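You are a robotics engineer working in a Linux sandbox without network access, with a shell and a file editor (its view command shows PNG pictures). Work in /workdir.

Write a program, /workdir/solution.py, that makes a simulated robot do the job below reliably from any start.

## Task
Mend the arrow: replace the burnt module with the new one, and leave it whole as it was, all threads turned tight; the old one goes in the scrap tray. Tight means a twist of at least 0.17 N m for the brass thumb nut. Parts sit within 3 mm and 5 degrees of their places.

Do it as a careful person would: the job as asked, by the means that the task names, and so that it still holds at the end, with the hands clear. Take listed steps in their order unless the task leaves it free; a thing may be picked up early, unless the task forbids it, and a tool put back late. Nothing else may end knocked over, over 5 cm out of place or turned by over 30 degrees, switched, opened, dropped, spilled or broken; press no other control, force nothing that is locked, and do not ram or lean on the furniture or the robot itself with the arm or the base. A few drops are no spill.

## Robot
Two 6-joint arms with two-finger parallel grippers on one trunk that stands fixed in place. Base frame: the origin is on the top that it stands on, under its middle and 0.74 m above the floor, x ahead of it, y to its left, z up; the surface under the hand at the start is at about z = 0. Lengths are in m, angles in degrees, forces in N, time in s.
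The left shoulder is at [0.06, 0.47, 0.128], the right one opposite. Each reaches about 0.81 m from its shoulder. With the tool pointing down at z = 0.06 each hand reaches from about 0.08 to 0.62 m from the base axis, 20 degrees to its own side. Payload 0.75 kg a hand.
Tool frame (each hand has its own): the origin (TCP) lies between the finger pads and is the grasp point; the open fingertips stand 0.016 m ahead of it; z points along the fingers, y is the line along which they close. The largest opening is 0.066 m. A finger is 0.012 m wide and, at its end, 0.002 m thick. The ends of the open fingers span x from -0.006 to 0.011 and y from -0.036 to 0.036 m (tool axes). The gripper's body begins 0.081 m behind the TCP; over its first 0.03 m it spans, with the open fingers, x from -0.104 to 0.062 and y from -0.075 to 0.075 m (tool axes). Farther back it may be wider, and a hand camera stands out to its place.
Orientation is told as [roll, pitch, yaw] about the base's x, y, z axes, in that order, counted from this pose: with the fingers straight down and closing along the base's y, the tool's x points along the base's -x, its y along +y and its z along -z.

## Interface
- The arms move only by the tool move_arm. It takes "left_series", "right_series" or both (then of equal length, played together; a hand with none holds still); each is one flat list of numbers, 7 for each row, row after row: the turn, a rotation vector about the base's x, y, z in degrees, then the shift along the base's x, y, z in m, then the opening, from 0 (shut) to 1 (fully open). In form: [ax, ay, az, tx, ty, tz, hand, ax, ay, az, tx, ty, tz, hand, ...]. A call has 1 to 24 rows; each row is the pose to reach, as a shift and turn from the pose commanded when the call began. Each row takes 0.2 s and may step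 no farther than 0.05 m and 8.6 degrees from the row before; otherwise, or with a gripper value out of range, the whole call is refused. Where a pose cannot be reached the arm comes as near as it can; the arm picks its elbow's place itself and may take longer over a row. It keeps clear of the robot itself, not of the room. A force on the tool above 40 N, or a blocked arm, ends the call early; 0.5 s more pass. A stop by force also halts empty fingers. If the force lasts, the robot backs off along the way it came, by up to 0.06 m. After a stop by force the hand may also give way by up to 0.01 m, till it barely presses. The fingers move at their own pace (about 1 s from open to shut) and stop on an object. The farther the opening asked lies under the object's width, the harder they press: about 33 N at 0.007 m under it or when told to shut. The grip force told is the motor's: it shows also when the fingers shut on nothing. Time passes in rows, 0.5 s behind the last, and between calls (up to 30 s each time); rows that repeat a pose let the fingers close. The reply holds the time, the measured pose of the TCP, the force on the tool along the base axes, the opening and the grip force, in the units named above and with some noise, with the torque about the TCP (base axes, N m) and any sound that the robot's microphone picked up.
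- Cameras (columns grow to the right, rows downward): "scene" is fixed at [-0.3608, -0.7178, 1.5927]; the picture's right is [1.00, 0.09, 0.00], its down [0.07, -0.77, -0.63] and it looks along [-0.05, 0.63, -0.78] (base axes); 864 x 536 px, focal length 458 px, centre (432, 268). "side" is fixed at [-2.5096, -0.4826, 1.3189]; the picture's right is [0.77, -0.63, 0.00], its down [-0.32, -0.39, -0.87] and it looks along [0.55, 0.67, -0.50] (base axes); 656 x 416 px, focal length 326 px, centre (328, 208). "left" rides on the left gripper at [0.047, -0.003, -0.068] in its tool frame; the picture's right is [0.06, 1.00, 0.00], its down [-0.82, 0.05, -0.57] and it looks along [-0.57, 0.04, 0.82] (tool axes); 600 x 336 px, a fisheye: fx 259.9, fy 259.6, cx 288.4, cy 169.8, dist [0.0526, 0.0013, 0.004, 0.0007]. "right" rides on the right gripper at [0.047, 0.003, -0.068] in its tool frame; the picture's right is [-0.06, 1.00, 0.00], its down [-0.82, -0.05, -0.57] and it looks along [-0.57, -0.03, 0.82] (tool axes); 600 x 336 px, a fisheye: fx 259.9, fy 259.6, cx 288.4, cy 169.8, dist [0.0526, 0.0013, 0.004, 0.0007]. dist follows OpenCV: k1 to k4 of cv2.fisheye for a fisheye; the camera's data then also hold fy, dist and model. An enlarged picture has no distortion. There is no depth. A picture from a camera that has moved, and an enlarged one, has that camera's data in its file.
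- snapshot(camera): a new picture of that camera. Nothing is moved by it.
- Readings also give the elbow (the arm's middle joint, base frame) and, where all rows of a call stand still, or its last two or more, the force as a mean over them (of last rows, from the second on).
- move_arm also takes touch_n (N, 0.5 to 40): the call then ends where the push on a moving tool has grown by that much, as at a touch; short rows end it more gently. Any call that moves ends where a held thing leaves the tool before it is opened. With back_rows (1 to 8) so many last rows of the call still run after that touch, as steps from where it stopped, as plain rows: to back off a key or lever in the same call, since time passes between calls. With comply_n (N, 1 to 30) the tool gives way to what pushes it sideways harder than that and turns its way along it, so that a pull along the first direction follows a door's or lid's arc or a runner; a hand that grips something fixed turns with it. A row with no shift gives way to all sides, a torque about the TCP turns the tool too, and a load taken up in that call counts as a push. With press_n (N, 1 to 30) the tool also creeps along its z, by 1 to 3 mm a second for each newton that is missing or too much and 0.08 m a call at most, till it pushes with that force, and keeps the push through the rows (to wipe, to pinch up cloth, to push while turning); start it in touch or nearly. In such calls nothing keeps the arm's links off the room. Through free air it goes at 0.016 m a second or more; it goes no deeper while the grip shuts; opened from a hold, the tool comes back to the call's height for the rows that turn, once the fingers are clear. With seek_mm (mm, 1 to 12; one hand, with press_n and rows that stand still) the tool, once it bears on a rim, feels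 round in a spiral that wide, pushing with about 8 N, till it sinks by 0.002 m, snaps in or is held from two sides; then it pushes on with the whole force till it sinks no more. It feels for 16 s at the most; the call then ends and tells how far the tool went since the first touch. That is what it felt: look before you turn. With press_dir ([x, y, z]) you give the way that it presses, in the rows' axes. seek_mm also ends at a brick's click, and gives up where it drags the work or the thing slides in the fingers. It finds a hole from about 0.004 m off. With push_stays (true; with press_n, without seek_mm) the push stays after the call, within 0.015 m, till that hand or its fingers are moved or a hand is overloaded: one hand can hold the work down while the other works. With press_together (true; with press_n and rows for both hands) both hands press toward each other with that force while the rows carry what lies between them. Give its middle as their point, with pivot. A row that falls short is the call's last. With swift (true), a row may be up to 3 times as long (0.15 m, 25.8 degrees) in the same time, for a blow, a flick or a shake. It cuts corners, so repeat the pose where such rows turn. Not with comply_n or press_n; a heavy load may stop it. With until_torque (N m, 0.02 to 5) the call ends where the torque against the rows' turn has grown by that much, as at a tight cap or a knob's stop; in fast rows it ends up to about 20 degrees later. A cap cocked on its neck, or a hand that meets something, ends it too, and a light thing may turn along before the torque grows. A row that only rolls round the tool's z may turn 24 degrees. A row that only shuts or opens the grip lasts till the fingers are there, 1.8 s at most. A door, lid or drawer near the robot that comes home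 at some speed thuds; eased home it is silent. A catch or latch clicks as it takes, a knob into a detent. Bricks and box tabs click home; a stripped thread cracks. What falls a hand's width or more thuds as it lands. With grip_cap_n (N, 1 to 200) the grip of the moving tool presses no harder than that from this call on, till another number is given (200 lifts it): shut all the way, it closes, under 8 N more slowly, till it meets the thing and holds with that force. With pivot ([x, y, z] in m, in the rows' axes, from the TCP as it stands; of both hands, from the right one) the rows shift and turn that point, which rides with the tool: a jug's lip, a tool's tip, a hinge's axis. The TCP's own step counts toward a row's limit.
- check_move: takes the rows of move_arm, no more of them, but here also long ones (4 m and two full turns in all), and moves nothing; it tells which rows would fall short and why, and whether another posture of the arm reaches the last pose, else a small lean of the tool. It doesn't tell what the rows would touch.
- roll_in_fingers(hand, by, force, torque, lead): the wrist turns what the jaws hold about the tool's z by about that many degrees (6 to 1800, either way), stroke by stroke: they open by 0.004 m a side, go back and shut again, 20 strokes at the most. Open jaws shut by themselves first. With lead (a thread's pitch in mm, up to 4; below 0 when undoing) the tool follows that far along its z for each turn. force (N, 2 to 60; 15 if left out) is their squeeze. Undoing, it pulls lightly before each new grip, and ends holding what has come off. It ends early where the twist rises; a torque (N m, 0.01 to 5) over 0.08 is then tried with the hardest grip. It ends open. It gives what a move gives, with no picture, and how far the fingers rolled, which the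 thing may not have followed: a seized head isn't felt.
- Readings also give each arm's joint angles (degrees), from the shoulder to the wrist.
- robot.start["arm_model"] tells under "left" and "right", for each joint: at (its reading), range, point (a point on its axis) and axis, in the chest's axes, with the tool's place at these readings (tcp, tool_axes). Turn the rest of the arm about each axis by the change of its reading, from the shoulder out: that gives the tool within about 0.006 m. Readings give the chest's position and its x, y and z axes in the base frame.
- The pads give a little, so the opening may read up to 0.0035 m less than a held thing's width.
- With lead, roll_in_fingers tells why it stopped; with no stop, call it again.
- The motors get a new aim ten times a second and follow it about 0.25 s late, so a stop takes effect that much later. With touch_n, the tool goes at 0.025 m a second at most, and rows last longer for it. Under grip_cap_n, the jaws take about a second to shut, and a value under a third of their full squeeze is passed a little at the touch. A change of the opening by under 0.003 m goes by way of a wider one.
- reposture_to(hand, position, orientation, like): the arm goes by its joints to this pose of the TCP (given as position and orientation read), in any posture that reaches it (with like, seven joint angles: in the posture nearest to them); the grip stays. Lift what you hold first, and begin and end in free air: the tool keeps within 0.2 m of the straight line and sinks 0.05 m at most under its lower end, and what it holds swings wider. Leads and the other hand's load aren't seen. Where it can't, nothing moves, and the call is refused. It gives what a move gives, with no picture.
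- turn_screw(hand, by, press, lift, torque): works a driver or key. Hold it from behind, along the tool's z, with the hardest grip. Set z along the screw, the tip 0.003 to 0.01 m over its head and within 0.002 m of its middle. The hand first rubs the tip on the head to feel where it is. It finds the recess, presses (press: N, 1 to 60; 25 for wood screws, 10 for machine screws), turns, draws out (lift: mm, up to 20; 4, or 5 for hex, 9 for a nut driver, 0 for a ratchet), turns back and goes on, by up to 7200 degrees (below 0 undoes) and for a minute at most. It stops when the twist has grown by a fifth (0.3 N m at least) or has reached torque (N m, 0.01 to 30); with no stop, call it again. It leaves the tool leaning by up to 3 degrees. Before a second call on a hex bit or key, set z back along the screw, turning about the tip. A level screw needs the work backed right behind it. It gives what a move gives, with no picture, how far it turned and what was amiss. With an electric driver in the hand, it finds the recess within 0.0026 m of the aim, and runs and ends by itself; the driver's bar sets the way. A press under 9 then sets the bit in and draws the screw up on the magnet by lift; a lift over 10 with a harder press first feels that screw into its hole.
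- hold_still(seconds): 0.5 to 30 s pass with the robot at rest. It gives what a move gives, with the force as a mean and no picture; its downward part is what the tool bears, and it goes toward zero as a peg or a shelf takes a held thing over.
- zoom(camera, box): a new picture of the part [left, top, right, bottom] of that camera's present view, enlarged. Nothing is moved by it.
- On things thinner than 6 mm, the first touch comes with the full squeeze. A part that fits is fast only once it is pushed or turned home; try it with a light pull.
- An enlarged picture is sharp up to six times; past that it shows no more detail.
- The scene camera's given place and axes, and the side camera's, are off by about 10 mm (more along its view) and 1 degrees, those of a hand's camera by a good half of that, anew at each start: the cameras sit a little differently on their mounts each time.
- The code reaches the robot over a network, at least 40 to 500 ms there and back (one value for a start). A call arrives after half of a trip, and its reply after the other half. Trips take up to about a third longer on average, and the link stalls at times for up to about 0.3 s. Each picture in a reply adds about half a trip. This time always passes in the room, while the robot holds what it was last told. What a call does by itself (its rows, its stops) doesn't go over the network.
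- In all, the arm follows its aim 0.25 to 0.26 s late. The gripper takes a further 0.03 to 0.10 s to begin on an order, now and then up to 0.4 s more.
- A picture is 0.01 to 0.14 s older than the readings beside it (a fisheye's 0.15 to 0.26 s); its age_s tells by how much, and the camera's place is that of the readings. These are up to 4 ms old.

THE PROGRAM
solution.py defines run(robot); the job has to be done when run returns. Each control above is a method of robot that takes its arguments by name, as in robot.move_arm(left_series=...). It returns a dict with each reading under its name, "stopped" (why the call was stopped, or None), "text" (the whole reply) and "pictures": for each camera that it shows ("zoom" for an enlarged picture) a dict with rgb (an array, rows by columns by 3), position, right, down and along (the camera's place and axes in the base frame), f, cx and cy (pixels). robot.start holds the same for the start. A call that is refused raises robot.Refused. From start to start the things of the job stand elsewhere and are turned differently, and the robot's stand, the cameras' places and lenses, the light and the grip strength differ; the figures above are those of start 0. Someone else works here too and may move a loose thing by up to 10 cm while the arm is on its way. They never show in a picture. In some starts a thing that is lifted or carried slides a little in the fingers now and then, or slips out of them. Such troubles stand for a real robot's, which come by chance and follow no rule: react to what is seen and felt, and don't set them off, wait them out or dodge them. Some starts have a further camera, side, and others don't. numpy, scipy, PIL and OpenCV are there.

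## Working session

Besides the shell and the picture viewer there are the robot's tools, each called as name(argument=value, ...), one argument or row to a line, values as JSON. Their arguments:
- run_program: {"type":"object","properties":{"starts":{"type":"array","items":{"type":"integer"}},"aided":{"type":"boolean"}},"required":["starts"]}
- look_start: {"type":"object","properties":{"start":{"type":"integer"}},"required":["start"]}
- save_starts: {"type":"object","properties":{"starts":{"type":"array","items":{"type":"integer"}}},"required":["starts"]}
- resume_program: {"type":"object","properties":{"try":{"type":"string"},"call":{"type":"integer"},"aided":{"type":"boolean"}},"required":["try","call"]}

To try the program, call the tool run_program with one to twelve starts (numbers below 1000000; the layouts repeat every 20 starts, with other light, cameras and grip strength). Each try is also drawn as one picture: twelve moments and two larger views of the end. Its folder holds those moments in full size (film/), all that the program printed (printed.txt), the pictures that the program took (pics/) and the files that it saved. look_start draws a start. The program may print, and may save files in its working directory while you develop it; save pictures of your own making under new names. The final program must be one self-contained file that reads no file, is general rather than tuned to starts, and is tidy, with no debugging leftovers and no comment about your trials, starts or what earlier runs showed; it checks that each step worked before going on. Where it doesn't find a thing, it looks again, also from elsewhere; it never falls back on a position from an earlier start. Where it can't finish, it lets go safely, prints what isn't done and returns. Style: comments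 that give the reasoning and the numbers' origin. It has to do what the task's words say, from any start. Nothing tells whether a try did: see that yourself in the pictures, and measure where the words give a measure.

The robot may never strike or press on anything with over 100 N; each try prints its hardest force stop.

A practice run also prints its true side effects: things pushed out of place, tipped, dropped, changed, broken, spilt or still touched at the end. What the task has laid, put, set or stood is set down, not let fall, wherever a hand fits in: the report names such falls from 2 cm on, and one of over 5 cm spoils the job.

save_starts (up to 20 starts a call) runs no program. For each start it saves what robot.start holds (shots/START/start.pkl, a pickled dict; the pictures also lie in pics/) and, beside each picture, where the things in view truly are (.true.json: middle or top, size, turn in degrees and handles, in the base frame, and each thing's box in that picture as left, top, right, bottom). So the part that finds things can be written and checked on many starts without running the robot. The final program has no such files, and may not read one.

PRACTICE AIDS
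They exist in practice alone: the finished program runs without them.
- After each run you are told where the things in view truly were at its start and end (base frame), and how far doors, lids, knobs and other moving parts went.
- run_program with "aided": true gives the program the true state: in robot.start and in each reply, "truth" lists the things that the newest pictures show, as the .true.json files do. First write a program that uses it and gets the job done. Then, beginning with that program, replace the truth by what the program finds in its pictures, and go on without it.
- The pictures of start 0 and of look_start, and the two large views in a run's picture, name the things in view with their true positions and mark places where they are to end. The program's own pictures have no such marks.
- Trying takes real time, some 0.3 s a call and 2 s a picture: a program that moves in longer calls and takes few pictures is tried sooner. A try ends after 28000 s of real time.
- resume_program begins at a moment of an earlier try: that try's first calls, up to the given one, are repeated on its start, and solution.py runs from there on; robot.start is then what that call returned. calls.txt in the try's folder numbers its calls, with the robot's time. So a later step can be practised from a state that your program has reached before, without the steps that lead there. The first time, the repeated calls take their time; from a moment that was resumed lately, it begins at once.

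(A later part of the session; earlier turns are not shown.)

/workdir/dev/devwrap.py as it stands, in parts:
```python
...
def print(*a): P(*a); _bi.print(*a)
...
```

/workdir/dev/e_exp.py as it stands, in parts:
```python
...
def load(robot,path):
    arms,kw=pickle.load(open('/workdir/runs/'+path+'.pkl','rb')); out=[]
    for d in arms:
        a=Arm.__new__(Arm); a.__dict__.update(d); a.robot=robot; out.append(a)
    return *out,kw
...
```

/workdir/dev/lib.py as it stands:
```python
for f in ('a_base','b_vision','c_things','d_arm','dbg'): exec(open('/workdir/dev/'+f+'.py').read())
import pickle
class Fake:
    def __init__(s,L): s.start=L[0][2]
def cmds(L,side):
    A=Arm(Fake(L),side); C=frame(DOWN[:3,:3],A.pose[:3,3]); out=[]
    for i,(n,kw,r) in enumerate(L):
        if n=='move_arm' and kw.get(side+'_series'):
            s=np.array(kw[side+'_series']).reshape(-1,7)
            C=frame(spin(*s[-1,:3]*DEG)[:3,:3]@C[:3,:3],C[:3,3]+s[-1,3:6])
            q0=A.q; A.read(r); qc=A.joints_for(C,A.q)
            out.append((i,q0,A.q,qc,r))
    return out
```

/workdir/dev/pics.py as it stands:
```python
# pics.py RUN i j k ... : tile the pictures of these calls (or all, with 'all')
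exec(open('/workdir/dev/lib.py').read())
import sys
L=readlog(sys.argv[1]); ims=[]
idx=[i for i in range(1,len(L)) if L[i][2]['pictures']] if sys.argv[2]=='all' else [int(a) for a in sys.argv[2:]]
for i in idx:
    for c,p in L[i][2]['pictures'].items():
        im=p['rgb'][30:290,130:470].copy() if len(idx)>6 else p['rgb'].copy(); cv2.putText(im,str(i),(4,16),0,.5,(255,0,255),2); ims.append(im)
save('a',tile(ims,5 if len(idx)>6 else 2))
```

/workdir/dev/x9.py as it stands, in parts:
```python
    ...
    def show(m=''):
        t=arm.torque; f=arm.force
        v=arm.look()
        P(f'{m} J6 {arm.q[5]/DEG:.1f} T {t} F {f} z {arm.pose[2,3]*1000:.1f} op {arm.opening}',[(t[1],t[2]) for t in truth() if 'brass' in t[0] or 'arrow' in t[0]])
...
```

```bash
cd /workdir/dev; cat > show.sh <<'E'
#!/bin/bash
# show.sh run from to [exclude pattern]
awk -v a=$2 -v b=$3 '{n=substr($1,2,length($1)-2)+0} n>=a&&n<=b' /workdir/runs/$1/trace.txt | grep -av "${4:-fit#\|travel}\|RECOVER\|CHECKP" | cut -c1-${W:-170}
E
chmod +x show.sh; ./show.sh 045_start400 211 236 settle; echo; ./show.sh 045_start409 243 345; python3 pics.py 045_start400 221 224 229 234
```

```text
[211] travel left (165.9,-60.5,110.0,y-103.3,t0.0) miss [-4.31 -2.02  3.81 -0.47  0.37 -0.86] q [ 79.  41.  50.   2.  89. -24.] sag [-0.38 -0.91 -0.41  0.03 -0.24  0.22] 
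[212]   fit#82 new module 1.00/70 (166.9,-60.8,2.0,y155.1,t0.1) d=[ 1.03 -0.34  1.98 -0.11 -0.03  0.36] s=0.9 
[212] FOUND new module (166.9,-60.8,2.0,y155.1,t0.1) back 0.416 
[212] plan new module 1 places -> left (-0.0,-0.0,26.0,y90.0,t0.0) 
[213] travel left (166.9,-60.7,57.0,y-114.9,t0.1) miss [ 2.61  0.68  1.8  -0.13 -0.25  0.55] q [ 78.  42.  58.   1.  79. -35.] sag [-0.18 -0.63 -0.57  0.26 -0.17 -0.17] 
[214]   fit#83 new module 1.00/72 (166.4,-61.0,0.9,y154.9,t0.1) d=[-0.56 -0.22  0.89 -0.04  0.04 -0.19] s=0.5 
[216]   fit#84 new module 1.00/72 (166.4,-61.1,1.1,y155.0,t0.0) d=[-0.01 -0.03  1.14 -0.02  0.02  0.09] s=0.4 
[218]   fit#85 new module 1.00/73 (166.4,-60.9,1.3,y155.1,t0.0) d=[ 0.09  0.1   1.28 -0.    0.01  0.06] s=0.3 
[219] GRIP new module left 0.0227 (165.1,-58.8,24.6,y-114.9,t0.8) 
[221]   fit#86 new module 0.50/26 (165.9,-59.2,15.3,y155.1,t1.4) d=[ 0.05  0.05  0.3   0.34 -0.11  0.07] s=0.6 
[221]   fit#87 new module 0.51/26 (165.9,-59.0,15.4,y155.3,t1.8) d=[ 0.1   0.17  0.47  0.77 -0.22  0.28] s=0.7 
[221]   held False [  1.56   2.36 -23.29] tilt 0.8 
[223] travel left (134.1,124.4,55.7,y-42.4,t0.7) miss [-0.78 -0.31  6.84 -1.22  0.16 -0.17] q [ 77.   7. 114.   2.  57.  35.] sag [ 0.01 -0.2  -0.38 -0.11 -0.71 -0.22] 
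[224]   fit#88 new module 0.48/25 (135.5,124.4,39.5,y-132.4,t1.1) d=[-0.17  0.1   0.32  0.15  0.27  0.13] s=0.7 
[224]   fit#89 new module 0.49/25 (135.4,124.4,39.6,y-132.2,t1.1) d=[-0.22  0.13  0.38  0.15  0.41  0.37] s=1.0 
[224]   held False [  1.56   2.36 -23.29] tilt 0.8 
[224]   over_seat None 
[226] travel left (176.0,190.7,160.0,y-42.7,t0.0) miss [-1.44 -0.43  0.87 -0.23  0.24 -0.34] q [ 67.  -9. 113.   1.  75.  25.] sag [-0.06 -0.29 -0.36 -0.02 -0.77  0.06] 
[227]   fit#90 sign 0.98/197 (175.6,191.6,-0.1,y-132.7,t0.1) d=[-0.38  0.92 -0.12  0.13 -0.06 -0.31] s=0.3 
[227] FOUND sign (175.6,191.6,-0.1,y-132.7,t0.1) back 0.416 
[227] Trying again: the new module and its seat do not show as they did.
[228] travel left (133.3,125.5,55.0,y-42.7,t0.8) miss [-0.7  -1.53  0.52 -0.14 -0.06  0.04] q [ 77.   8. 114.   2.  57.  35.] sag [-0.24 -0.37 -0.13  0.01 -0.77 -0.1 ] 
[229]   fit#91 new module 0.48/25 (134.9,124.7,32.6,y-132.6,t0.3) d=[-0.19  0.1   0.34  0.2   0.3   0.1 ] s=0.7 
[229]   fit#92 new module 0.51/26 (134.8,124.7,32.7,y-132.4,t0.5) d=[-0.28  0.12  0.45  0.28  0.54  0.26] s=1.0 
[229]   held False [  1.56   2.36 -23.29] tilt 0.8 
[229]   over_seat None 
[231] travel left (175.6,191.6,160.0,y-42.7,t0.0) miss [ 0.55 -0.25  1.1   0.06  0.11 -0.04] q [ 67.  -9. 113.   1.  76.  25.] sag [-0.11 -0.52 -0.21 -0.08 -1.16  0.13] 
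[232]   fit#93 sign 0.97/196 (175.6,191.7,0.1,y-132.7,t0.2) d=[ 0.01  0.16  0.15  0.13 -0.08 -0.05] s=0.2 
[232] FOUND sign (175.6,191.7,0.1,y-132.7,t0.2) back 0.416 
[232] Trying again: the new module and its seat do not show as they did.
[233] travel left (337.6,199.3,53.3,y-42.7,t0.8) miss [ 0.93 -0.34  0.63  0.12 -0.38  0.31] q [ 44.  14. 106.   1.  60.   2.] sag [-0.23 -0.5  -0.1   0.32 -1.1  -0.5 ] 
[234]   fit#94 new module 0.48/25 (341.1,199.7,30.8,y-132.4,t0.4) d=[-0.   -0.06  0.14  0.12  0.12  0.03] s=0.6 
[234]   fit#95 new module 0.49/25 (341.0,199.7,30.8,y-132.3,t0.4) d=[-0.03 -0.06  0.17  0.21  0.09  0.16] s=0.8 
[234]   held False [  1.56   2.36 -23.29] tilt 0.8 
[236]   set_down 5.8 -> (338.5,199.5,23.5,y-43.0,t0.7) F [-0.8 -0.5 11.6] load (340.9,200.0,0.2,y-133.0,t0.2) 

[243]   settle [-0.25 -0.39 -0.41 -0.03 -0.2   0.12] 
[244]   settle [-0.23 -0.46 -0.55 -0.06 -0.19  0.07] 
[245] GRIP new module right 0.0228 (286.3,-114.1,23.7,y37.2,t0.2) 
[247]   held True [ -0.08  -0.   -25.13] tilt 0.1 
[249]   held True [  0.02   0.05 -25.45] tilt 0.2 
[252]   set_down 8.9 -> (319.6,21.1,23.4,y37.0,t0.3) F [-1.2 -4.1  8.3] load (319.7,21.2,-2.0,y-52.7,t0.4) 
[259] FOUND new module (319.2,22.4,0.9,y-53.1,t0.0) back 0.450 
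[259] plan new module 1 places -> left (-0.0,-0.0,26.0,y90.0,t0.0) 
[262]   settle [-0.29  0.52 -0.99  0.03 -0.27  0.05] 
[264]   settle [ 0.07  0.07  1.34 -0.3   0.09  0.34] 
[265]   settle [-0.06  0.24  1.34 -0.28  0.09  0.43] 
[266] GRIP new module left 0.0228 (319.7,22.9,27.3,y37.3,t0.3) 
[268]   held True [ -0.26   0.06 -26.84] tilt 0.1 
[270]   held True [ -0.44   0.06 -26.72] tilt 0.2 
[270]   over_seat [ 1.05 -0.12 23.87 -0.31  0.32 -0.2 ] 
[272]   settle [-0.14 -0.22  0.66  0.27  0.35  0.09] 
[273]   held True [ -0.47   0.06 -26.65] tilt 0.3 
[273]   over_seat [-0.18  0.71 21.01 -0.33  0.35  0.54] 
[274]   held True [ -0.48   0.06 -26.66] tilt 0.3 
[274]   over_seat [-0.34  0.68 20.79 -0.37  0.38  0.52] 
[283]   settle [ 0.23  0.46 -1.39  0.22 -0.19 -0.04] 
[284]   held True [ -0.29   0.06 -26.65] tilt 0.2 
[284]   over_seat [ 0.2  -1.09  7.26  0.47  0.26 -0.81] 
[293]   settle [ 0.41 -0.04 -1.59  0.03  0.02  0.19] 
[294]   held True [ -0.26   0.05 -26.68] tilt 0.2 
[294]   over_seat [-0.1   1.05  6.95  0.07 -0.1   0.26] 
[304]   settle [ 0.57  1.15 -0.16 -0.12  0.12  0.06] 
[305]   held True [ -0.25   0.05 -26.7 ] tilt 0.3 
[305]   over_seat [-0.74  0.72  8.72 -0.08 -0.08  0.07] 
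[313]   settle [-0.06  0.15 -0.9  -0.14  0.37  0.17] 
[314]   held True [ -0.26   0.04 -26.69] tilt 0.3 
[314]   over_seat [-0.51 -0.45  8.39 -0.38 -0.1   0.31] 
[315]   set_down 8.4 -> (212.7,12.9,44.0,y7.4,t1.6) F [-0.2  0.5 13.1] load (212.4,12.1,17.3,y-82.8,t1.5) 
[316]   press left 10 -> (212.9,12.5,43.9,y7.3,t1.9) F [-0.7 -0.7 18.9] other [-0.8  0.3 -0.7] 
[317]   press left 16 -> (213.2,12.2,43.6,y7.3,t2.0) F [-0.2  2.9 23.3] other [0.7 0.  0.8] 
[318]   held True [ -0.34   0.03 -26.5 ] tilt 0.1 
[318]   over_seat [ 5.77  1.    4.76 -0.28 -1.84  0.26] 
[318] Trying again: the new module stands on the socket's rim.
[322]   held True [ -0.43   0.03 -26.56] tilt 0.1 
[322]   over_seat [-0.55 -2.72 23.8  -0.06 -0.35 -0.2 ] 
[325]   settle [ 0.67 -0.59 -1.03 -0.33 -0.89  0.27] 
[326]   held True [ -0.42   0.02 -26.55] tilt 0.2 
[326]   over_seat [ 0.67  1.31 19.1   0.79 -0.48  0.54] 
[327]   held True [ -0.42   0.01 -26.55] tilt 0.2 
[327]   over_seat [ 0.37  2.36 19.23  0.85 -0.5   1.04] 
[329]   settle [ 0.07  0.31  0.13 -0.12  0.19 -0.09] 
[330]   held True [ -0.22   0.01 -26.6 ] tilt 0.3 
[330]   over_seat [ 0.3  -1.07  8.55  0.11 -0.2  -1.02] 
[332]   settle [ 0.06  0.55 -1.14 -0.   -0.12 -0.03] 
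[333]   held True [ -0.24  -0.02 -26.55] tilt 0.3 
[333]   over_seat [-0.34 -0.17  7.63  0.16  0.04  0.12] 
[334]   HEARD snap
[334]   set_down 7.6 -> (211.8,16.7,39.6,y7.3,t0.2) F [-1.3  4.2  8.8] load (211.5,16.6,13.0,y-82.7,t0.2) 
[338]   off_seat new module [-0.05  0.07  0.41  0.67 -0.22  0.39] 
[338] ===== fit_hood
[340] FOUND hood (319.7,200.9,-0.0,y-83.1,t0.1) back 0.450 
[340] plan hood 1 places -> left (-0.0,-0.0,28.0,y90.0,t0.0) 
[342] Trying again: the hood was moved.
```

View /workdir/pics/a.png

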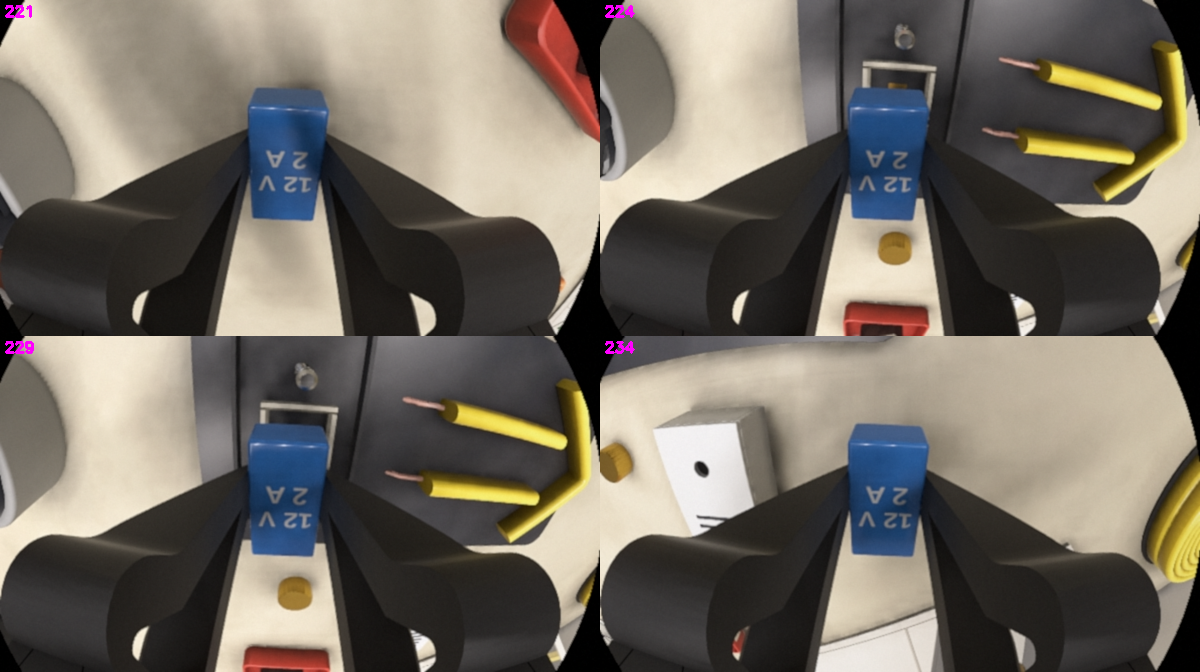

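```bash
cd /workdir/dev; ./show.sh 045_start409 339 348 settle; echo; ./show.sh 045_start409 492 520 "settle"; echo; ./show.sh 045_start406 222 240 "settle"; python3 pics.py 045_start409 340 342 510 512
```

```text
[339] travel left (319.7,200.8,110.0,y7.6,t0.0) miss [ 3.1  -0.4   6.6  -0.34 -0.56  0.66] q [ 45.   6. 104.   1.  69.  55.] sag [ 0.13 -0.07  0.32  0.   -1.36  0.09] 
[340]   fit#116 hood 0.93/126 (319.7,200.9,-0.0,y-83.1,t0.1) d=[ 0.    0.16 -0.03 -0.   -0.1   0.05] s=0.5 
[340] FOUND hood (319.7,200.9,-0.0,y-83.1,t0.1) back 0.450 
[340] plan hood 1 places -> left (-0.0,-0.0,28.0,y90.0,t0.0) 
[341] travel left (319.6,200.9,64.0,y6.9,t0.1) miss [-0.74  1.83 -0.29  0.31  0.27 -0.11] q [ 45.  10. 110.   2.  60.  54.] sag [ 0.23 -0.03  0.2   0.03 -1.69  0.29] 
[342] Trying again: the hood was moved.
[344] travel left (319.7,200.9,110.0,y6.5,t0.0) miss [ 1.52  0.13 -0.93 -0.01  0.04  0.08] q [ 45.   7. 105.   2.  68.  54.] sag [ 0.16 -0.05 -0.13  0.03 -1.07  0.42] 
[346] travel left (319.7,200.9,200.0,y90.0,t0.0) miss [ 0.93 -1.85  0.18 -0.11  0.09 -0.18] q [ 45.   3.  92.   2.  85. 137.] sag [ 0.14 -0.41  0.36 -0.11 -1.18  0.59] 
[347]   fit#123 hood 1.00/164 (343.2,289.2,-0.6,y-84.1,t0.1) d=[-0.84 -2.81 -0.58 -0.08  0.05 -4.06] s=0.9 
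[348] travel left (343.2,289.2,110.0,y89.8,t0.0) miss [0.13 1.62 0.31 0.27 0.09 0.51] q [ 32.  -0. 113.   1.  67. 124.] sag [ 0.28 -0.39  0.4   0.08 -1.46  0.15] 

[493] GRIP thumb nut left 0.0235 (169.6,9.9,61.9,y66.1,t0.5) 
[493]   nut height 1.81 board (186.9,86.8,0.1,y-84.4,t0.3) 
[494]   roll -290 -> (169.0,9.1,61.5,y136.5,t0.3) J6 -145.3 lead -0.57 F [-0.7  3.8 -0.1] T [-0.22  0.05  0.16] op 0.0235 
[499]   fit#176 sign 0.92/216 (186.6,86.6,0.2,y-84.3,t0.3) d=[-0.29 -0.15  0.18  0.31 -0.11  0.14] s=0.2 
[499]   fit#177 thumb nut 0.89/73 (169.1,9.6,41.0,y-84.3,t0.2) d=[ 0.03  0.31 -0.56 -0.11  0.08  0.  ] s=0.4 
[499]   off_seat thumb nut [-0.3   0.06 -0.57 -0.09 -0.1   0.  ] 
[504] GRIP thumb nut left 0.0239 (168.7,10.1,61.5,y66.3,t0.8) 
[504]   nut height 1.25 board (186.6,86.6,0.2,y-84.3,t0.3) 
[505]   STOP stopped in row 10 (left hand): the torque grew by the amount asked; the commanded pose is now the measured one
[505]   roll -197 -> (168.0,11.6,61.1,y-111.0,t1.1) J6 -32.6 lead 0.00 F [ 0.  -1.3  1.3] T [ 0.12  0.11 -0.26] op 0.0237 
[510]   fit#179 sign 0.91/169 (206.8,92.2,0.1,y-76.7,t0.3) d=[20.22  5.62  0.06  0.34  0.    7.59] s=0.2 
[510]   fit#180 thumb nut 0.89/17 (199.5,13.4,40.3,y-76.7,t0.3) d=[-0.29  0.18 -0.54 -0.04 -0.06 -0.  ] s=0.7 
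[510]   off_seat thumb nut None 
[510] Trying again: the thumb nut does not show on the stud.
[513] travel left (199.7,13.2,110.0,y65.5,t0.0) miss [ 0.24  1.18 -1.52 -0.01  0.18  0.1 ] q [ 72.  25.  77.   2.  77. 140.] sag [ 0.14 -1.05 -1.17 -0.03  0.32 -0.11] 
[514]   fit#181 thumb nut 0.82/67 (199.4,13.8,39.4,y-75.0,t0.0) d=[-0.33  0.62 -0.24  0.02  0.01  1.7 ] s=0.8 
[514] FOUND thumb nut (199.4,13.8,39.4,y-75.0,t0.0) back 0.450 
[515] travel left (199.4,13.8,110.0,y65.6,t0.0) miss [-0.33 -0.44  1.39 -0.18  0.03 -0.19] q [ 72.  25.  77.   2.  77. 140.] sag [ 0.12 -0.94 -1.07 -0.12  0.28  0.08] 
[516]   fit#182 sign 0.95/308 (206.4,91.8,0.5,y-76.5,t0.3) d=[-0.33 -0.39  0.46  0.3   0.14  0.22] s=0.2 
[516] FOUND thumb nut (199.8,12.8,40.1,y-76.5,t0.3) back 0.450 
[516] stroke [-145.  145.] 
[518] travel left (199.9,12.6,90.1,y140.7,t0.4) miss [ 1.37 -1.45  1.32 -0.27 -0.25  0.26] q [  72.   27.   78.    1.   75. -145.] sag [ 0.12 -1.   -0.71  0.05  0.3  -0.1
[519]   fit#183 sign 0.96/190 (206.6,91.5,0.7,y-76.7,t0.2) d=[ 0.15 -0.27  0.66  0.15  0.1  -0.28] s=0.3 

[222]   fit#71 burnt module 0.64/45 (303.2,-61.0,1.5,y-37.3,t0.1) d=[ 0.98 -0.91  1.49 -0.11 -0.   -0.2 ] s=1.5 
[222]   fit#72 burnt module 0.51/36 (297.6,-54.7,11.2,y50.6,t90.0) d=[ 1.99  0.49 -0.76  0.07 -0.06  0.96] s=1.8 
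[222]   fit#73 burnt module 0.64/45 (303.2,-61.1,1.4,y-37.3,t0.1) d=[ 0.99 -0.97  1.43 -0.1   0.03 -0.2 ] s=1.6 
[222]   fit#74 burnt module 0.51/36 (297.7,-54.5,11.5,y79.3,t90.0) d=[ 2.02  0.77 -0.54  0.05 -0.01  0.93] s=2.2 
[222] FOUND burnt module (303.2,-61.0,1.5,y-37.3,t0.1) back 0.458 
[222] plan burnt module 18 places -> right (-0.0,-0.0,26.0,y90.0,t0.0) 
[224] travel left (260.0,446.6,220.0,y0.0,t0.0) miss [-0.14  2.04  4.85  0.48 -1.47  0.73] q [  6. -31. 120.   2.  88.  10.] sag [-0.01 -0.12  0.87  0.07 -1.69  0.12] 
[225] travel right (303.2,-60.9,56.5,y52.7,t0.1) miss [-5.58 -3.13 -7.59 -0.79  0.67  0.25] q [59. 28. 85.  3. 66.  5.] sag [ 0.16 -0.21  0.42 -0.2  -1.33  0.74] 
[226]   fit#75 burnt module 0.81/57 (303.2,-61.1,0.9,y-36.1,t0.0) d=[ 0.02 -0.13  0.91  0.02 -0.03  1.16] s=0.4 
[226]   fit#76 burnt module 0.51/36 (292.3,-56.1,11.0,y-145.3,t90.0) d=[-3.19 -0.57 -1.   -0.05  0.07  0.05] s=0.7 
[230]   fit#77 burnt module 0.79/55 (303.3,-61.4,1.0,y-36.0,t0.0) d=[ 0.05 -0.27  1.04  0.04 -0.02  0.08] s=0.4 
[230]   fit#78 burnt module 0.44/31 (294.0,-54.4,11.9,y146.2,t90.0) d=[-1.57  1.35 -0.14  0.02  0.03  0.24] s=1.3 
[235]   fit#79 burnt module 0.57/40 (303.1,-61.3,0.6,y-35.7,t0.0) d=[-0.19  0.1   0.62  0.03  0.    0.35] s=0.3 
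[235]   fit#81 burnt module 0.57/40 (303.1,-61.3,0.6,y-35.7,t0.0) d=[-0.19  0.1   0.62  0.03  0.    0.35] s=0.3 
[235] Trying again: the burnt module was moved.
[237] travel right (260.0,-446.4,220.0,y0.0,t0.0) miss [ 1.73  0.33  9.22  0.46 -1.36 -0.02] q [  6. -32. 120.   3.  88.   5.] sag [ 0.44  0.06  0.69 -0.27 -1.66  0.76] 
[238] travel left (287.6,-27.2,103.4,y2.2,t20.0) miss [ -4.24   3.69 -12.95   1.44   0.57  -0.36] q [65. 27. 79.  3. 53. 69.] sag [-0.09 -0.6   0.09  0.11 -1.46  0.19] 
[239]   fit#83 burnt module 0.74/52 (302.8,-60.1,0.6,y-37.1,t0.0) d=[-0.43  1.28  0.57  0.03 -0.02 -1.12] s=1.0 
[239]   fit#84 burnt module 0.50/35 (294.3,-54.6,11.6,y177.7,t90.0) d=[-0.95 -0.2  -0.42  0.    0.05 -0.23] s=1.2 
[239]   fit#85 burnt module 0.74/52 (302.7,-60.0,0.7,y-37.1,t0.0) d=[-0.54  1.35  0.74 -0.01 -0.05 -1.11] s=1.1 
[239]   fit#86 burnt module 0.50/35 (294.3,-54.5,11.6,y164.6,t90.0) d=[-0.88 -0.25 -0.35  0.01  0.03 -0.23] s=1.3 
[239] FOUND burnt module (302.8,-60.1,0.6,y-37.1,t0.0) back 0.458 
[239] plan burnt module 18 places -> right (-0.0,-0.0,26.0,y90.0,t0.0) 
[240] travel left (260.0,446.6,220.0,y0.0,t0.0) miss [ 2.04  0.15  7.06 -0.45 -1.46  0.2 ] q [  5. -31. 119.   3.  88.   9.] sag [ 0.3   0.    0.52 -0.18 -1.5   0.37] 
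```

View /workdir/pics/a.png

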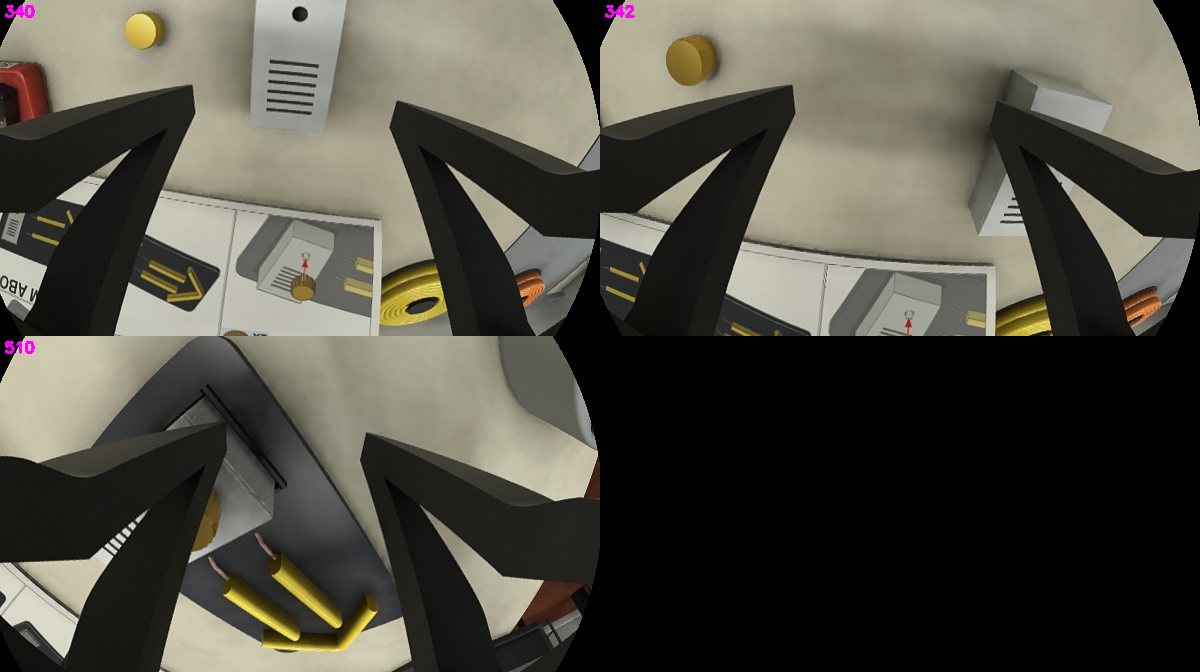

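```bash
cd /workdir/dev; python3 - <<'E'
import pickle,numpy as np
np.set_printoptions(suppress=True,linewidth=200,precision=3)
for run,a,b in (('045_start409',503,511),('045_start407',452,459)):
  L=pickle.load(open(f'/workdir/runs/{run}/log.pkl','rb'))
  for i in range(a,b):
    n,k,r=L[i]
    print(i,n,{x:(np.array(v).reshape(-1,7)[-1].round(3).tolist(),len(v)//7) if 'series' in x else (np.round(v,3).tolist() if not isinstance(v,str) else v) for x,v in k.items()})
    print('    ',r.get('clock'),r.get('left_position'),r.get('left_orientation'),r.get('left_joint angles'),r.get('left_wrist_force'),r.get('left_opening'),r.get('stopped'))
    if n=='reposture_to': print(r['text'][:400])
E
```

```text
503 move_arm {'left_series': ([-0.031, 0.302, -0.642, -0.001, -0.0, 0.0, 0.676], 2)}
     994.4 [0.1683, 0.0093, 0.061] [0.9, 0.5, 68.9] [76.3, 27.7, 0.0, 82.7, 1.1, 69.6, 144.8] [0.5, -1.0, 0.3] 0.0444 None
504 move_arm {'left_series': ([0.0, 0.0, 0.0, 0.0, 0.0, 0.0, 0.0], 6), 'grip_cap_n': 200}
     996.7 [0.1677, 0.0101, 0.0613] [1.1, 0.3, 68.8] [76.3, 27.8, 0.0, 82.7, 1.2, 69.9, 144.6] [-2.0, 4.9, -0.6] 0.0239 None
505 move_arm {'left_series': ([2.604, 3.504, 162.969, -0.0, -0.0, 0.0, 0.0], 11), 'until_torque': 0.15}
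     999.7 [0.167, 0.0116, 0.0609] [-1.4, 0.0, -108.5] [76.4, 27.8, 0.0, 82.7, 1.2, 70.3, -32.6] [0.0, -1.3, 1.3] 0.0237 stopped in row 10 (left hand): the torque grew by the amount asked; the commanded pose is now the measured one
506 move_arm {'left_series': ([0.0, 0.0, 0.0, 0.0, 0.0, 0.0, 0.676], 6), 'grip_cap_n': 200}
     1001.8 [0.1672, 0.0101, 0.061] [-1.2, -0.3, -108.0] [76.4, 27.8, 0.0, 82.7, 1.2, 70.0, -32.1] [0.9, -1.4, 1.1] 0.0444 None
507 reposture_to {'hand': 'left', 'position': [0.167, 0.01, 0.061], 'orientation': [-1.2, -0.3, -108.0], 'like': [76.383, 27.799, 0.0, 82.669, 1.23, 69.95, -32.109]}
     1002.7 [0.1669, 0.0116, 0.0571] [-1.6, 0.3, -108.0] [76.4, 28.2, 0.0, 82.8, 1.2, 70.1, -32.1] [0.4, -2.3, 1.8] 0.0444 None
clock: 1002.7
left_position: [0.1669, 0.0116, 0.0571]
left_orientation: [-1.6, 0.3, -108.0]
left_wrist_force: [0.4, -2.3, 1.8]
left_wrist_torque: [0.11, 0.06, -0.01]
left_opening: 0.0444
left_finger_force: 0.1
left_joint angles: [76.4, 28.2, 0.0, 82.8, 1.2, 70.1, -32.1]
left_elbow: [0.106, 0.2811, 0.364]
right_position: [0.2549, -0.4437, 0.2272]
right_orientation: [1.7, -2.0, 3.3]
right_wrist_forc
508 move_arm {'left_series': ([3.769, -0.397, 177.091, 0.0, 0.0, -0.0, 0.676], 10)}
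     1005.5 [0.1562, 0.0092, 0.0549] [1.9, 0.0, 67.8] [77.5, 28.4, 0.0, 83.0, 1.7, 69.7, 144.7] [-3.2, 1.4, 1.9] 0.0442 None
509 move_arm {'left_series': ([-0.487, 0.248, -0.906, -0.008, -0.003, -0.0, 0.676], 3)}
     1006.9 [0.1563, 0.0088, 0.0539] [1.9, 0.0, 67.9] [77.5, 28.5, 0.0, 83.0, 1.7, 69.6, 144.8] [-0.1, -2.3, 1.1] 0.0444 None
510 snapshot {'camera': 'left'}
     None None None None None None None
452 move_arm {'left_series': ([0.0, 0.0, 0.0, 0.0, 0.0, 0.0, 0.0], 6), 'grip_cap_n': 200}
     926.1 [0.1808, 0.0291, 0.0614] [-1.7, -1.1, 68.5] [75.6, 24.7, 0.0, 87.8, -2.2, 67.4, 144.9] [1.2, -1.6, 3.3] 0.0241 None
453 move_arm {'left_series': ([-5.006, 0.363, 133.428, -0.0, -0.0, -0.0, 0.0], 13), 'until_torque': 0.15}
     929.6 [0.1794, 0.0295, 0.061] [2.0, 0.8, -95.1] [75.8, 24.7, 0.0, 87.8, -2.3, 67.6, -18.5] [0.4, -1.2, 1.2] 0.0235 stopped in row 10 (left hand): the torque grew by the amount asked; the commanded pose is now the measured one
454 move_arm {'left_series': ([0.0, 0.0, 0.0, 0.0, 0.0, 0.0, 0.676], 6), 'grip_cap_n': 200}
     932.1 [0.1788, 0.0305, 0.0612] [1.8, 1.1, -94.9] [75.8, 24.7, 0.0, 87.7, -2.2, 68.0, -18.3] [-0.8, 3.5, -0.7] 0.0445 None
455 reposture_to {'hand': 'left', 'position': [0.179, 0.031, 0.061], 'orientation': [1.8, 1.1, -94.9], 'like': [75.769, 24.754, 0.0, 87.76, -2.243, 68.004, -18.342]}
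     933.0 [0.1787, 0.0312, 0.0576] [1.7, 1.4, -94.9] [75.8, 25.1, 0.0, 87.9, -2.2, 67.8, -18.4] [0.5, 0.9, 2.6] 0.0445 None
clock: 933.0
left_position: [0.1787, 0.0312, 0.0576]
left_orientation: [1.7, 1.4, -94.9]
left_wrist_force: [0.5, 0.9, 2.6]
left_wrist_torque: [-0.07, 0.01, 0.01]
left_opening: 0.0445
left_finger_force: 0.1
left_joint angles: [75.8, 25.1, 0.0, 87.9, -2.2, 67.8, -18.4]
left_elbow: [0.105, 0.294, 0.3738]
right_position: [0.2587, -0.4395, 0.2259]
right_orientation: [2.9, -1.2, 0.6]
right_wrist_force: 
456 move_arm {'left_series': ([-5.387, -2.809, 163.224, 0.0, 0.0, 0.0, 0.676], 10)}
     935.7 [0.1764, 0.0309, 0.0567] [-0.9, -1.9, 67.9] [76.0, 25.2, 0.0, 87.9, -2.0, 67.8, 144.6] [-1.5, -1.2, 3.4] 0.0445 None
457 move_arm {'left_series': ([-0.007, 0.207, -0.164, -0.001, -0.0, -0.0, 0.676], 3)}
     937.0 [0.1764, 0.0309, 0.0565] [-0.9, -1.9, 68.0] [76.0, 25.2, 0.0, 88.0, -2.0, 67.8, 144.7] [1.5, -6.1, 4.2] 0.0445 None
458 snapshot {'camera': 'left'}
     None None None None None None None
```

```bash
cd /workdir/dev; python3 - <<'E'
import pickle,numpy as np,glob
np.set_printoptions(suppress=True,linewidth=200,precision=1)
for d in sorted(glob.glob('/workdir/runs/045_*')):
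  L=pickle.load(open(f'{d}/log.pkl','rb')); out=[]; zg=None
  for i,(n,k,r) in enumerate(L):
    if n!='move_arm' or 'left_series' not in k: continue
    s=np.array(k['left_series']).reshape(-1,7)
    if 'grip_cap_n' in k and s[-1,6]==0: zg=np.array(r['left_position']); ig=i
    if zg is not None and .6<s[-1,6]<.7 and abs(s[:,3:6]).max()<.001 and abs(s[:,2]).max()>60 and i-ig<16: out.append((np.array(r['left_position'])-zg)*1000)
  out=np.array(out); print(d[-3:],out[:,2],'xy',np.hypot(*out.T[:2]).max().round(1))
E
./show.sh 045_start408 352 372 settle; ./show.sh 045_start401 252 275 settle;
```

```text
400 [-2.3  1.6 -1.1  1.9 -0.5  1.6 -2.4  1.7 -2.  -2.3  0.5 -1.7  2.1] xy 2.8
401 [-1.9  1.  -0.9  1.8  0.5  0.4 -0.5  1.6 -0.2 -0.5 -0.5 -0.6  0.1 -1.3] xy 3.1
402 [-1.5 -2.1 -1.1  1.1  1.4  0.9  0.8  0.4  1.8 -0.9 -0.7 -1.7 -1.4] xy 3.1
403 [-1.7 -1.8  1.7  0.6  3.8 -3.   3.5 -1.3  2.7 -0.8 -0.6 -0.3 -0.2 -0.2  0.6] xy 3.0
404 [-4.3  1.   1.7 -0.6 -1.6  1.9 -1.6 -2.   0.8 -1.2 -0.5  0.1  0.1  0.2 -2.7 -2.1] xy 3.1
405 [-3.4  2.6 -1.3 -1.2  2.  -0.8 -1.9  2.6 -1.  -0.4  0.1 -1.8  2.5 -1.1] xy 2.4
406 [-1.4  1.4 -0.2 -0.8  1.6 -1.4  1.9  1.  -3.6  1.7 -5.1  1.5 -2.6] xy 4.2
407 [-2.4  1.9  1.4  0.9 -0.8 -1.7  2.9  2.9  3.1 -0.7 -0.8 -0.5 -0.5 -0.3 -0.1 -4.7] xy 4.8
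408 [-4.8  2.3  0.2  2.1 -0.9  1.9  1.8 -3.  -3.3  3.2 -2.5  2.1 -1.6] xy 2.8
409 [-2.8  4.  -0.7 -0.6  3.1 -0.9  3.6 -2.5  0.9  1.4 -3.2  1.3  2.5 -0.2 -6.4 -2.8  2.9  1.7  1.2 -0.5  0.2  1.9 -1.6 -0.8  2.1  1.9 -2.2  1.8 -1.4] xy 11.5
410 [-1.5  1.8 -1.2  1.7  0.1  2.   0.  -1.9 -1.7 -0.3  0.3  0.1  0.2 -1.6] xy 4.9
419 [-0.2  0.   0.   1.3 -1.   0.4 -0.1  0.1  1.2  2.4  0.2 -0.1  1.9  1.1 -1.1 -0.4 -0.3  1.   0.1 -1.2] xy 2.2
[352]   fit#132 thumb nut 0.92/49 (260.3,1.6,62.5,y77.6,t0.7) d=[-0.08 -0.03  0.27  0.37 -0.    0.  ] s=0.7 
[352]   held True [  1.59   0.34 -20.49] tilt 1.0 
[352]   fit#133 sign 0.97/142 (214.6,67.2,0.4,y-36.3,t0.5) d=[-0.03 -0.04  0.39  0.49  0.06 -0.03] s=0.4 
[352]   over_seat [ 0.28 -0.45 16.51  0.11  0.11 -0.6 ] 
[353]   fit#134 thumb nut 0.94/50 (260.3,1.6,62.5,y77.7,t0.7) d=[-0.    0.02 -0.01  0.06  0.05  0.  ] s=0.7 
[353]   held True [  1.61   0.34 -20.5 ] tilt 1.1 
[353]   fit#135 sign 0.97/144 (214.6,67.3,0.4,y-36.3,t0.5) d=[-0.03  0.18  0.36  0.49  0.08  0.01] s=0.4 
[353]   over_seat [ 0.35 -0.55 16.54  0.14  0.17 -0.6 ] 
[360]   fit#136 thumb nut 0.90/47 (259.7,2.5,50.5,y78.0,t0.3) d=[-0.03  0.06 -0.21 -0.06  0.08  0.  ] s=0.9 
[360]   held True [  1.66   0.39 -20.72] tilt 1.0 
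[360]   fit#137 sign 0.96/145 (214.4,67.2,0.4,y-36.2,t0.5) d=[-0.17 -0.02  0.44  0.52  0.01  0.04] s=0.3 
[360]   over_seat [-0.49 -0.04  4.44 -0.17 -0.07 -0.24] 
[361]   set_down 4.4 -> (260.8,0.0,67.2,y78.3,t1.3) F [ 0.8 -2.6  7.1] load (260.9,1.3,46.4,y78.0,t0.3) 
[362]   roll -290 -> (258.5,-0.1,67.2,y148.6,t1.0) J6 -144.8 lead -0.32 F [-2.1  2.1  4.8] T [0.08 0.16 0.17] op 0.0235 
[363]   fit#138 thumb nut 0.85/45 (256.9,0.3,46.4,y148.2,t1.2) d=[-0.06  0.23 -0.07  0.15  0.28 -0.02] s=0.8 
[363]   fit#139 thumb nut 0.91/48 (256.8,0.4,46.2,y148.2,t1.6) d=[-0.23  0.32 -0.28  0.19  0.8  -0.07] s=1.0 
[363]   held True [  2.03   0.23 -20.99] tilt 1.8 
[363]   fit#140 sign 0.89/204 (214.5,66.8,-0.0,y-36.3,t0.2) d=[ 0.03 -0.38 -0.    0.13 -0.21 -0.1 ] s=0.2 
[363]   over_seat [  -1.53   -3.2    -0.03   -1.39   -2.51 -175.44] 
[363] Trying again: the thumb nut stands on the stud's end.
[365] stroke [-145.  145.] 
[367] travel left (259.4,0.6,83.3,y78.4,t1.8) miss [ 1.19  0.64  3.91 -0.25 -0.27 -0.11] q [ 68.  32.  71.  -2.  73. 145.] sag [-0.03 -0.8   0.34  0.04 -1.34  0.4 ] 
[368]   fit#141 thumb nut 0.94/49 (260.9,2.4,66.3,y78.0,t0.7) d=[-0.16 -0.2   0.15 -0.48  0.1  -0.  ] s=0.7 
[368]   held True [  1.79   0.34 -20.84] tilt 1.4 
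[368]   fit#142 sign 0.97/145 (214.5,67.0,0.5,y-36.3,t0.5) d=[0.07 0.22 0.47 0.5  0.04 0.04] s=0.4 
[368]   over_seat [ 0.29  0.89 20.2  -0.63 -0.99 -0.14] 
[371]   fit#143 thumb nut 0.96/50 (258.9,2.0,60.2,y78.3,t0.2) d=[-0.1  -0.02  0.01 -0.14  0.07  0.01] s=0.7 
[371]   held True [  1.75   0.43 -20.83] tilt 1.3 
[371]   fit#144 sign 0.98/145 (214.6,66.8,0.3,y-36.3,t0.5) d=[ 0.06 -0.13  0.34  0.47  0.04  0.06] s=0.4 
[371]   over_seat [-1.22 -0.68 14.24 -0.26 -0.12  0.07] 
[372]   fit#145 thumb nut 0.92/48 (258.9,1.9,60.3,y78.3,t0.1) d=[ 0.01 -0.07  0.07 -0.14  0.03  0.  ] s=0.7 
[372]   held True [  1.69   0.41 -20.77] tilt 1.2 
[372]   fit#146 sign 0.97/144 (214.6,66.9,0.3,y-36.2,t0.5) d=[-0.02  0.15  0.31  0.49  0.04  0.01] s=0.4 
[372]   over_seat [-1.11 -0.8  14.36 -0.4  -0.19  0.07] 
[253] GRIP new module left 0.0228 (174.9,-147.1,35.3,y128.4,t15.7) 
[255]   fit#88 new module 1.00/50 (175.0,-146.6,17.3,y-142.2,t0.8) d=[-0.85 -0.78  0.27  0.09  0.28 -0.25] s=0.6 
[255]   held True [  8.45  -0.06 -30.67] tilt 16.1 
[256] travel left (203.6,66.5,65.5,y142.8,t16.2) miss [-0.24  1.76  5.75 -0.55  0.03 -0.02] q [  74.   12.  107.  -15.   50. -134.] sag [ 0.15 -0.62  0.62 -0.58 -1.54  1.
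[257]   fit#89 new module 1.00/49 (203.6,67.7,39.5,y-127.5,t0.8) d=[-0.1   0.02  0.09  0.05  0.05  0.01] s=0.6 
[257]   held True [  8.51  -0.02 -30.56] tilt 16.2 
[257]   fit#90 sign 0.94/149 (237.0,133.9,1.0,y-127.4,t0.3) d=[-0.66 -0.86  1.04 -0.21  0.24  0.13] s=0.3 
[257]   over_seat [-1.9  -1.46 26.07  0.45 -0.38 -0.15] 
[260]   fit#91 new module 1.00/49 (203.5,65.0,32.2,y-127.1,t0.8) d=[ 0.02 -0.01 -0.02 -0.01 -0.06  0.02] s=0.6 
[260]   held True [  8.49  -0.02 -30.58] tilt 16.1 
[260]   fit#92 sign 0.95/149 (236.9,133.9,1.1,y-127.4,t0.3) d=[-0.14 -0.03  1.12 -0.17  0.22 -0.08] s=0.2 
[260]   over_seat [ 0.18  0.28 18.76  0.47 -0.41  0.37] 
[261]   fit#93 new module 1.00/49 (203.5,65.0,32.2,y-127.1,t0.8) d=[ 0.01  0.    0.02  0.01 -0.03 -0.02] s=0.6 
[261]   held True [  8.49  -0.03 -30.57] tilt 16.1 
[261]   fit#94 sign 0.95/149 (237.1,134.1,1.1,y-127.4,t0.3) d=[ 0.21  0.21  1.1  -0.15  0.22  0.03] s=0.2 
[261]   over_seat [ 0.5   0.19 18.81  0.5  -0.39  0.33] 
[262] Trying again: the new module slipped out of the fingers.
[263]   STOP stopped in row 1 (left hand): the held thing left the tool; the commanded pose is now the measured one
[263] Trying again: stopped in row 1 (left hand): the held thing left the tool; the commanded pose is now the measured one.
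[268] travel left (203.2,65.1,110.0,y142.4,t0.0) miss [-0.4   2.92 -6.71  0.69  0.28  0.01] q [  70.   18.   91.   -2.   75. -147.] sag [ 0.06 -0.68 -1.04 -0.05  0.36  0.
[269]   fit#95 new module 1.00/70 (203.0,65.3,14.5,y-127.0,t0.1) d=[-0.14  0.17  1.42  0.07  0.1   0.6 ] s=0.7 
[269] FOUND new module (203.0,65.3,14.5,y-127.0,t0.1) back 0.404 
[269] plan_pull (-0.0,-4.5,25.4,y-90.0,t30.0) [ 0.    0.5  -0.87] hold (114.0,52.0,10.0,y45.0,t35.0) [-0.41 -0.41 -0.82] 
[271] travel left (260.0,446.5,220.0,y0.0,t0.0) miss [-0.7  -0.08  4.43 -0.22 -0.85 -0.07] q [  6. -30. 119.  -1.  93.   7.] sag [ 0.13  0.04 -1.04 -0.05  0.14  0.33] 
[272] travel right (210.7,3.0,69.7,y-82.6,t34.9) miss [-0.36 -2.22 -9.5  -1.08  0.37  0.47] q [ 66.  18. 107.  35.  31. 119.] sag [ 0.12 -1.18 -0.44 -0.07 -0.29  0.64] 
[273]   fit#96 sign 0.89/87 (238.0,133.9,-0.5,y-127.4,t0.0) d=[ 0.82 -0.24 -0.5  -0.01 -0.02  0.  ] s=1.0 
```

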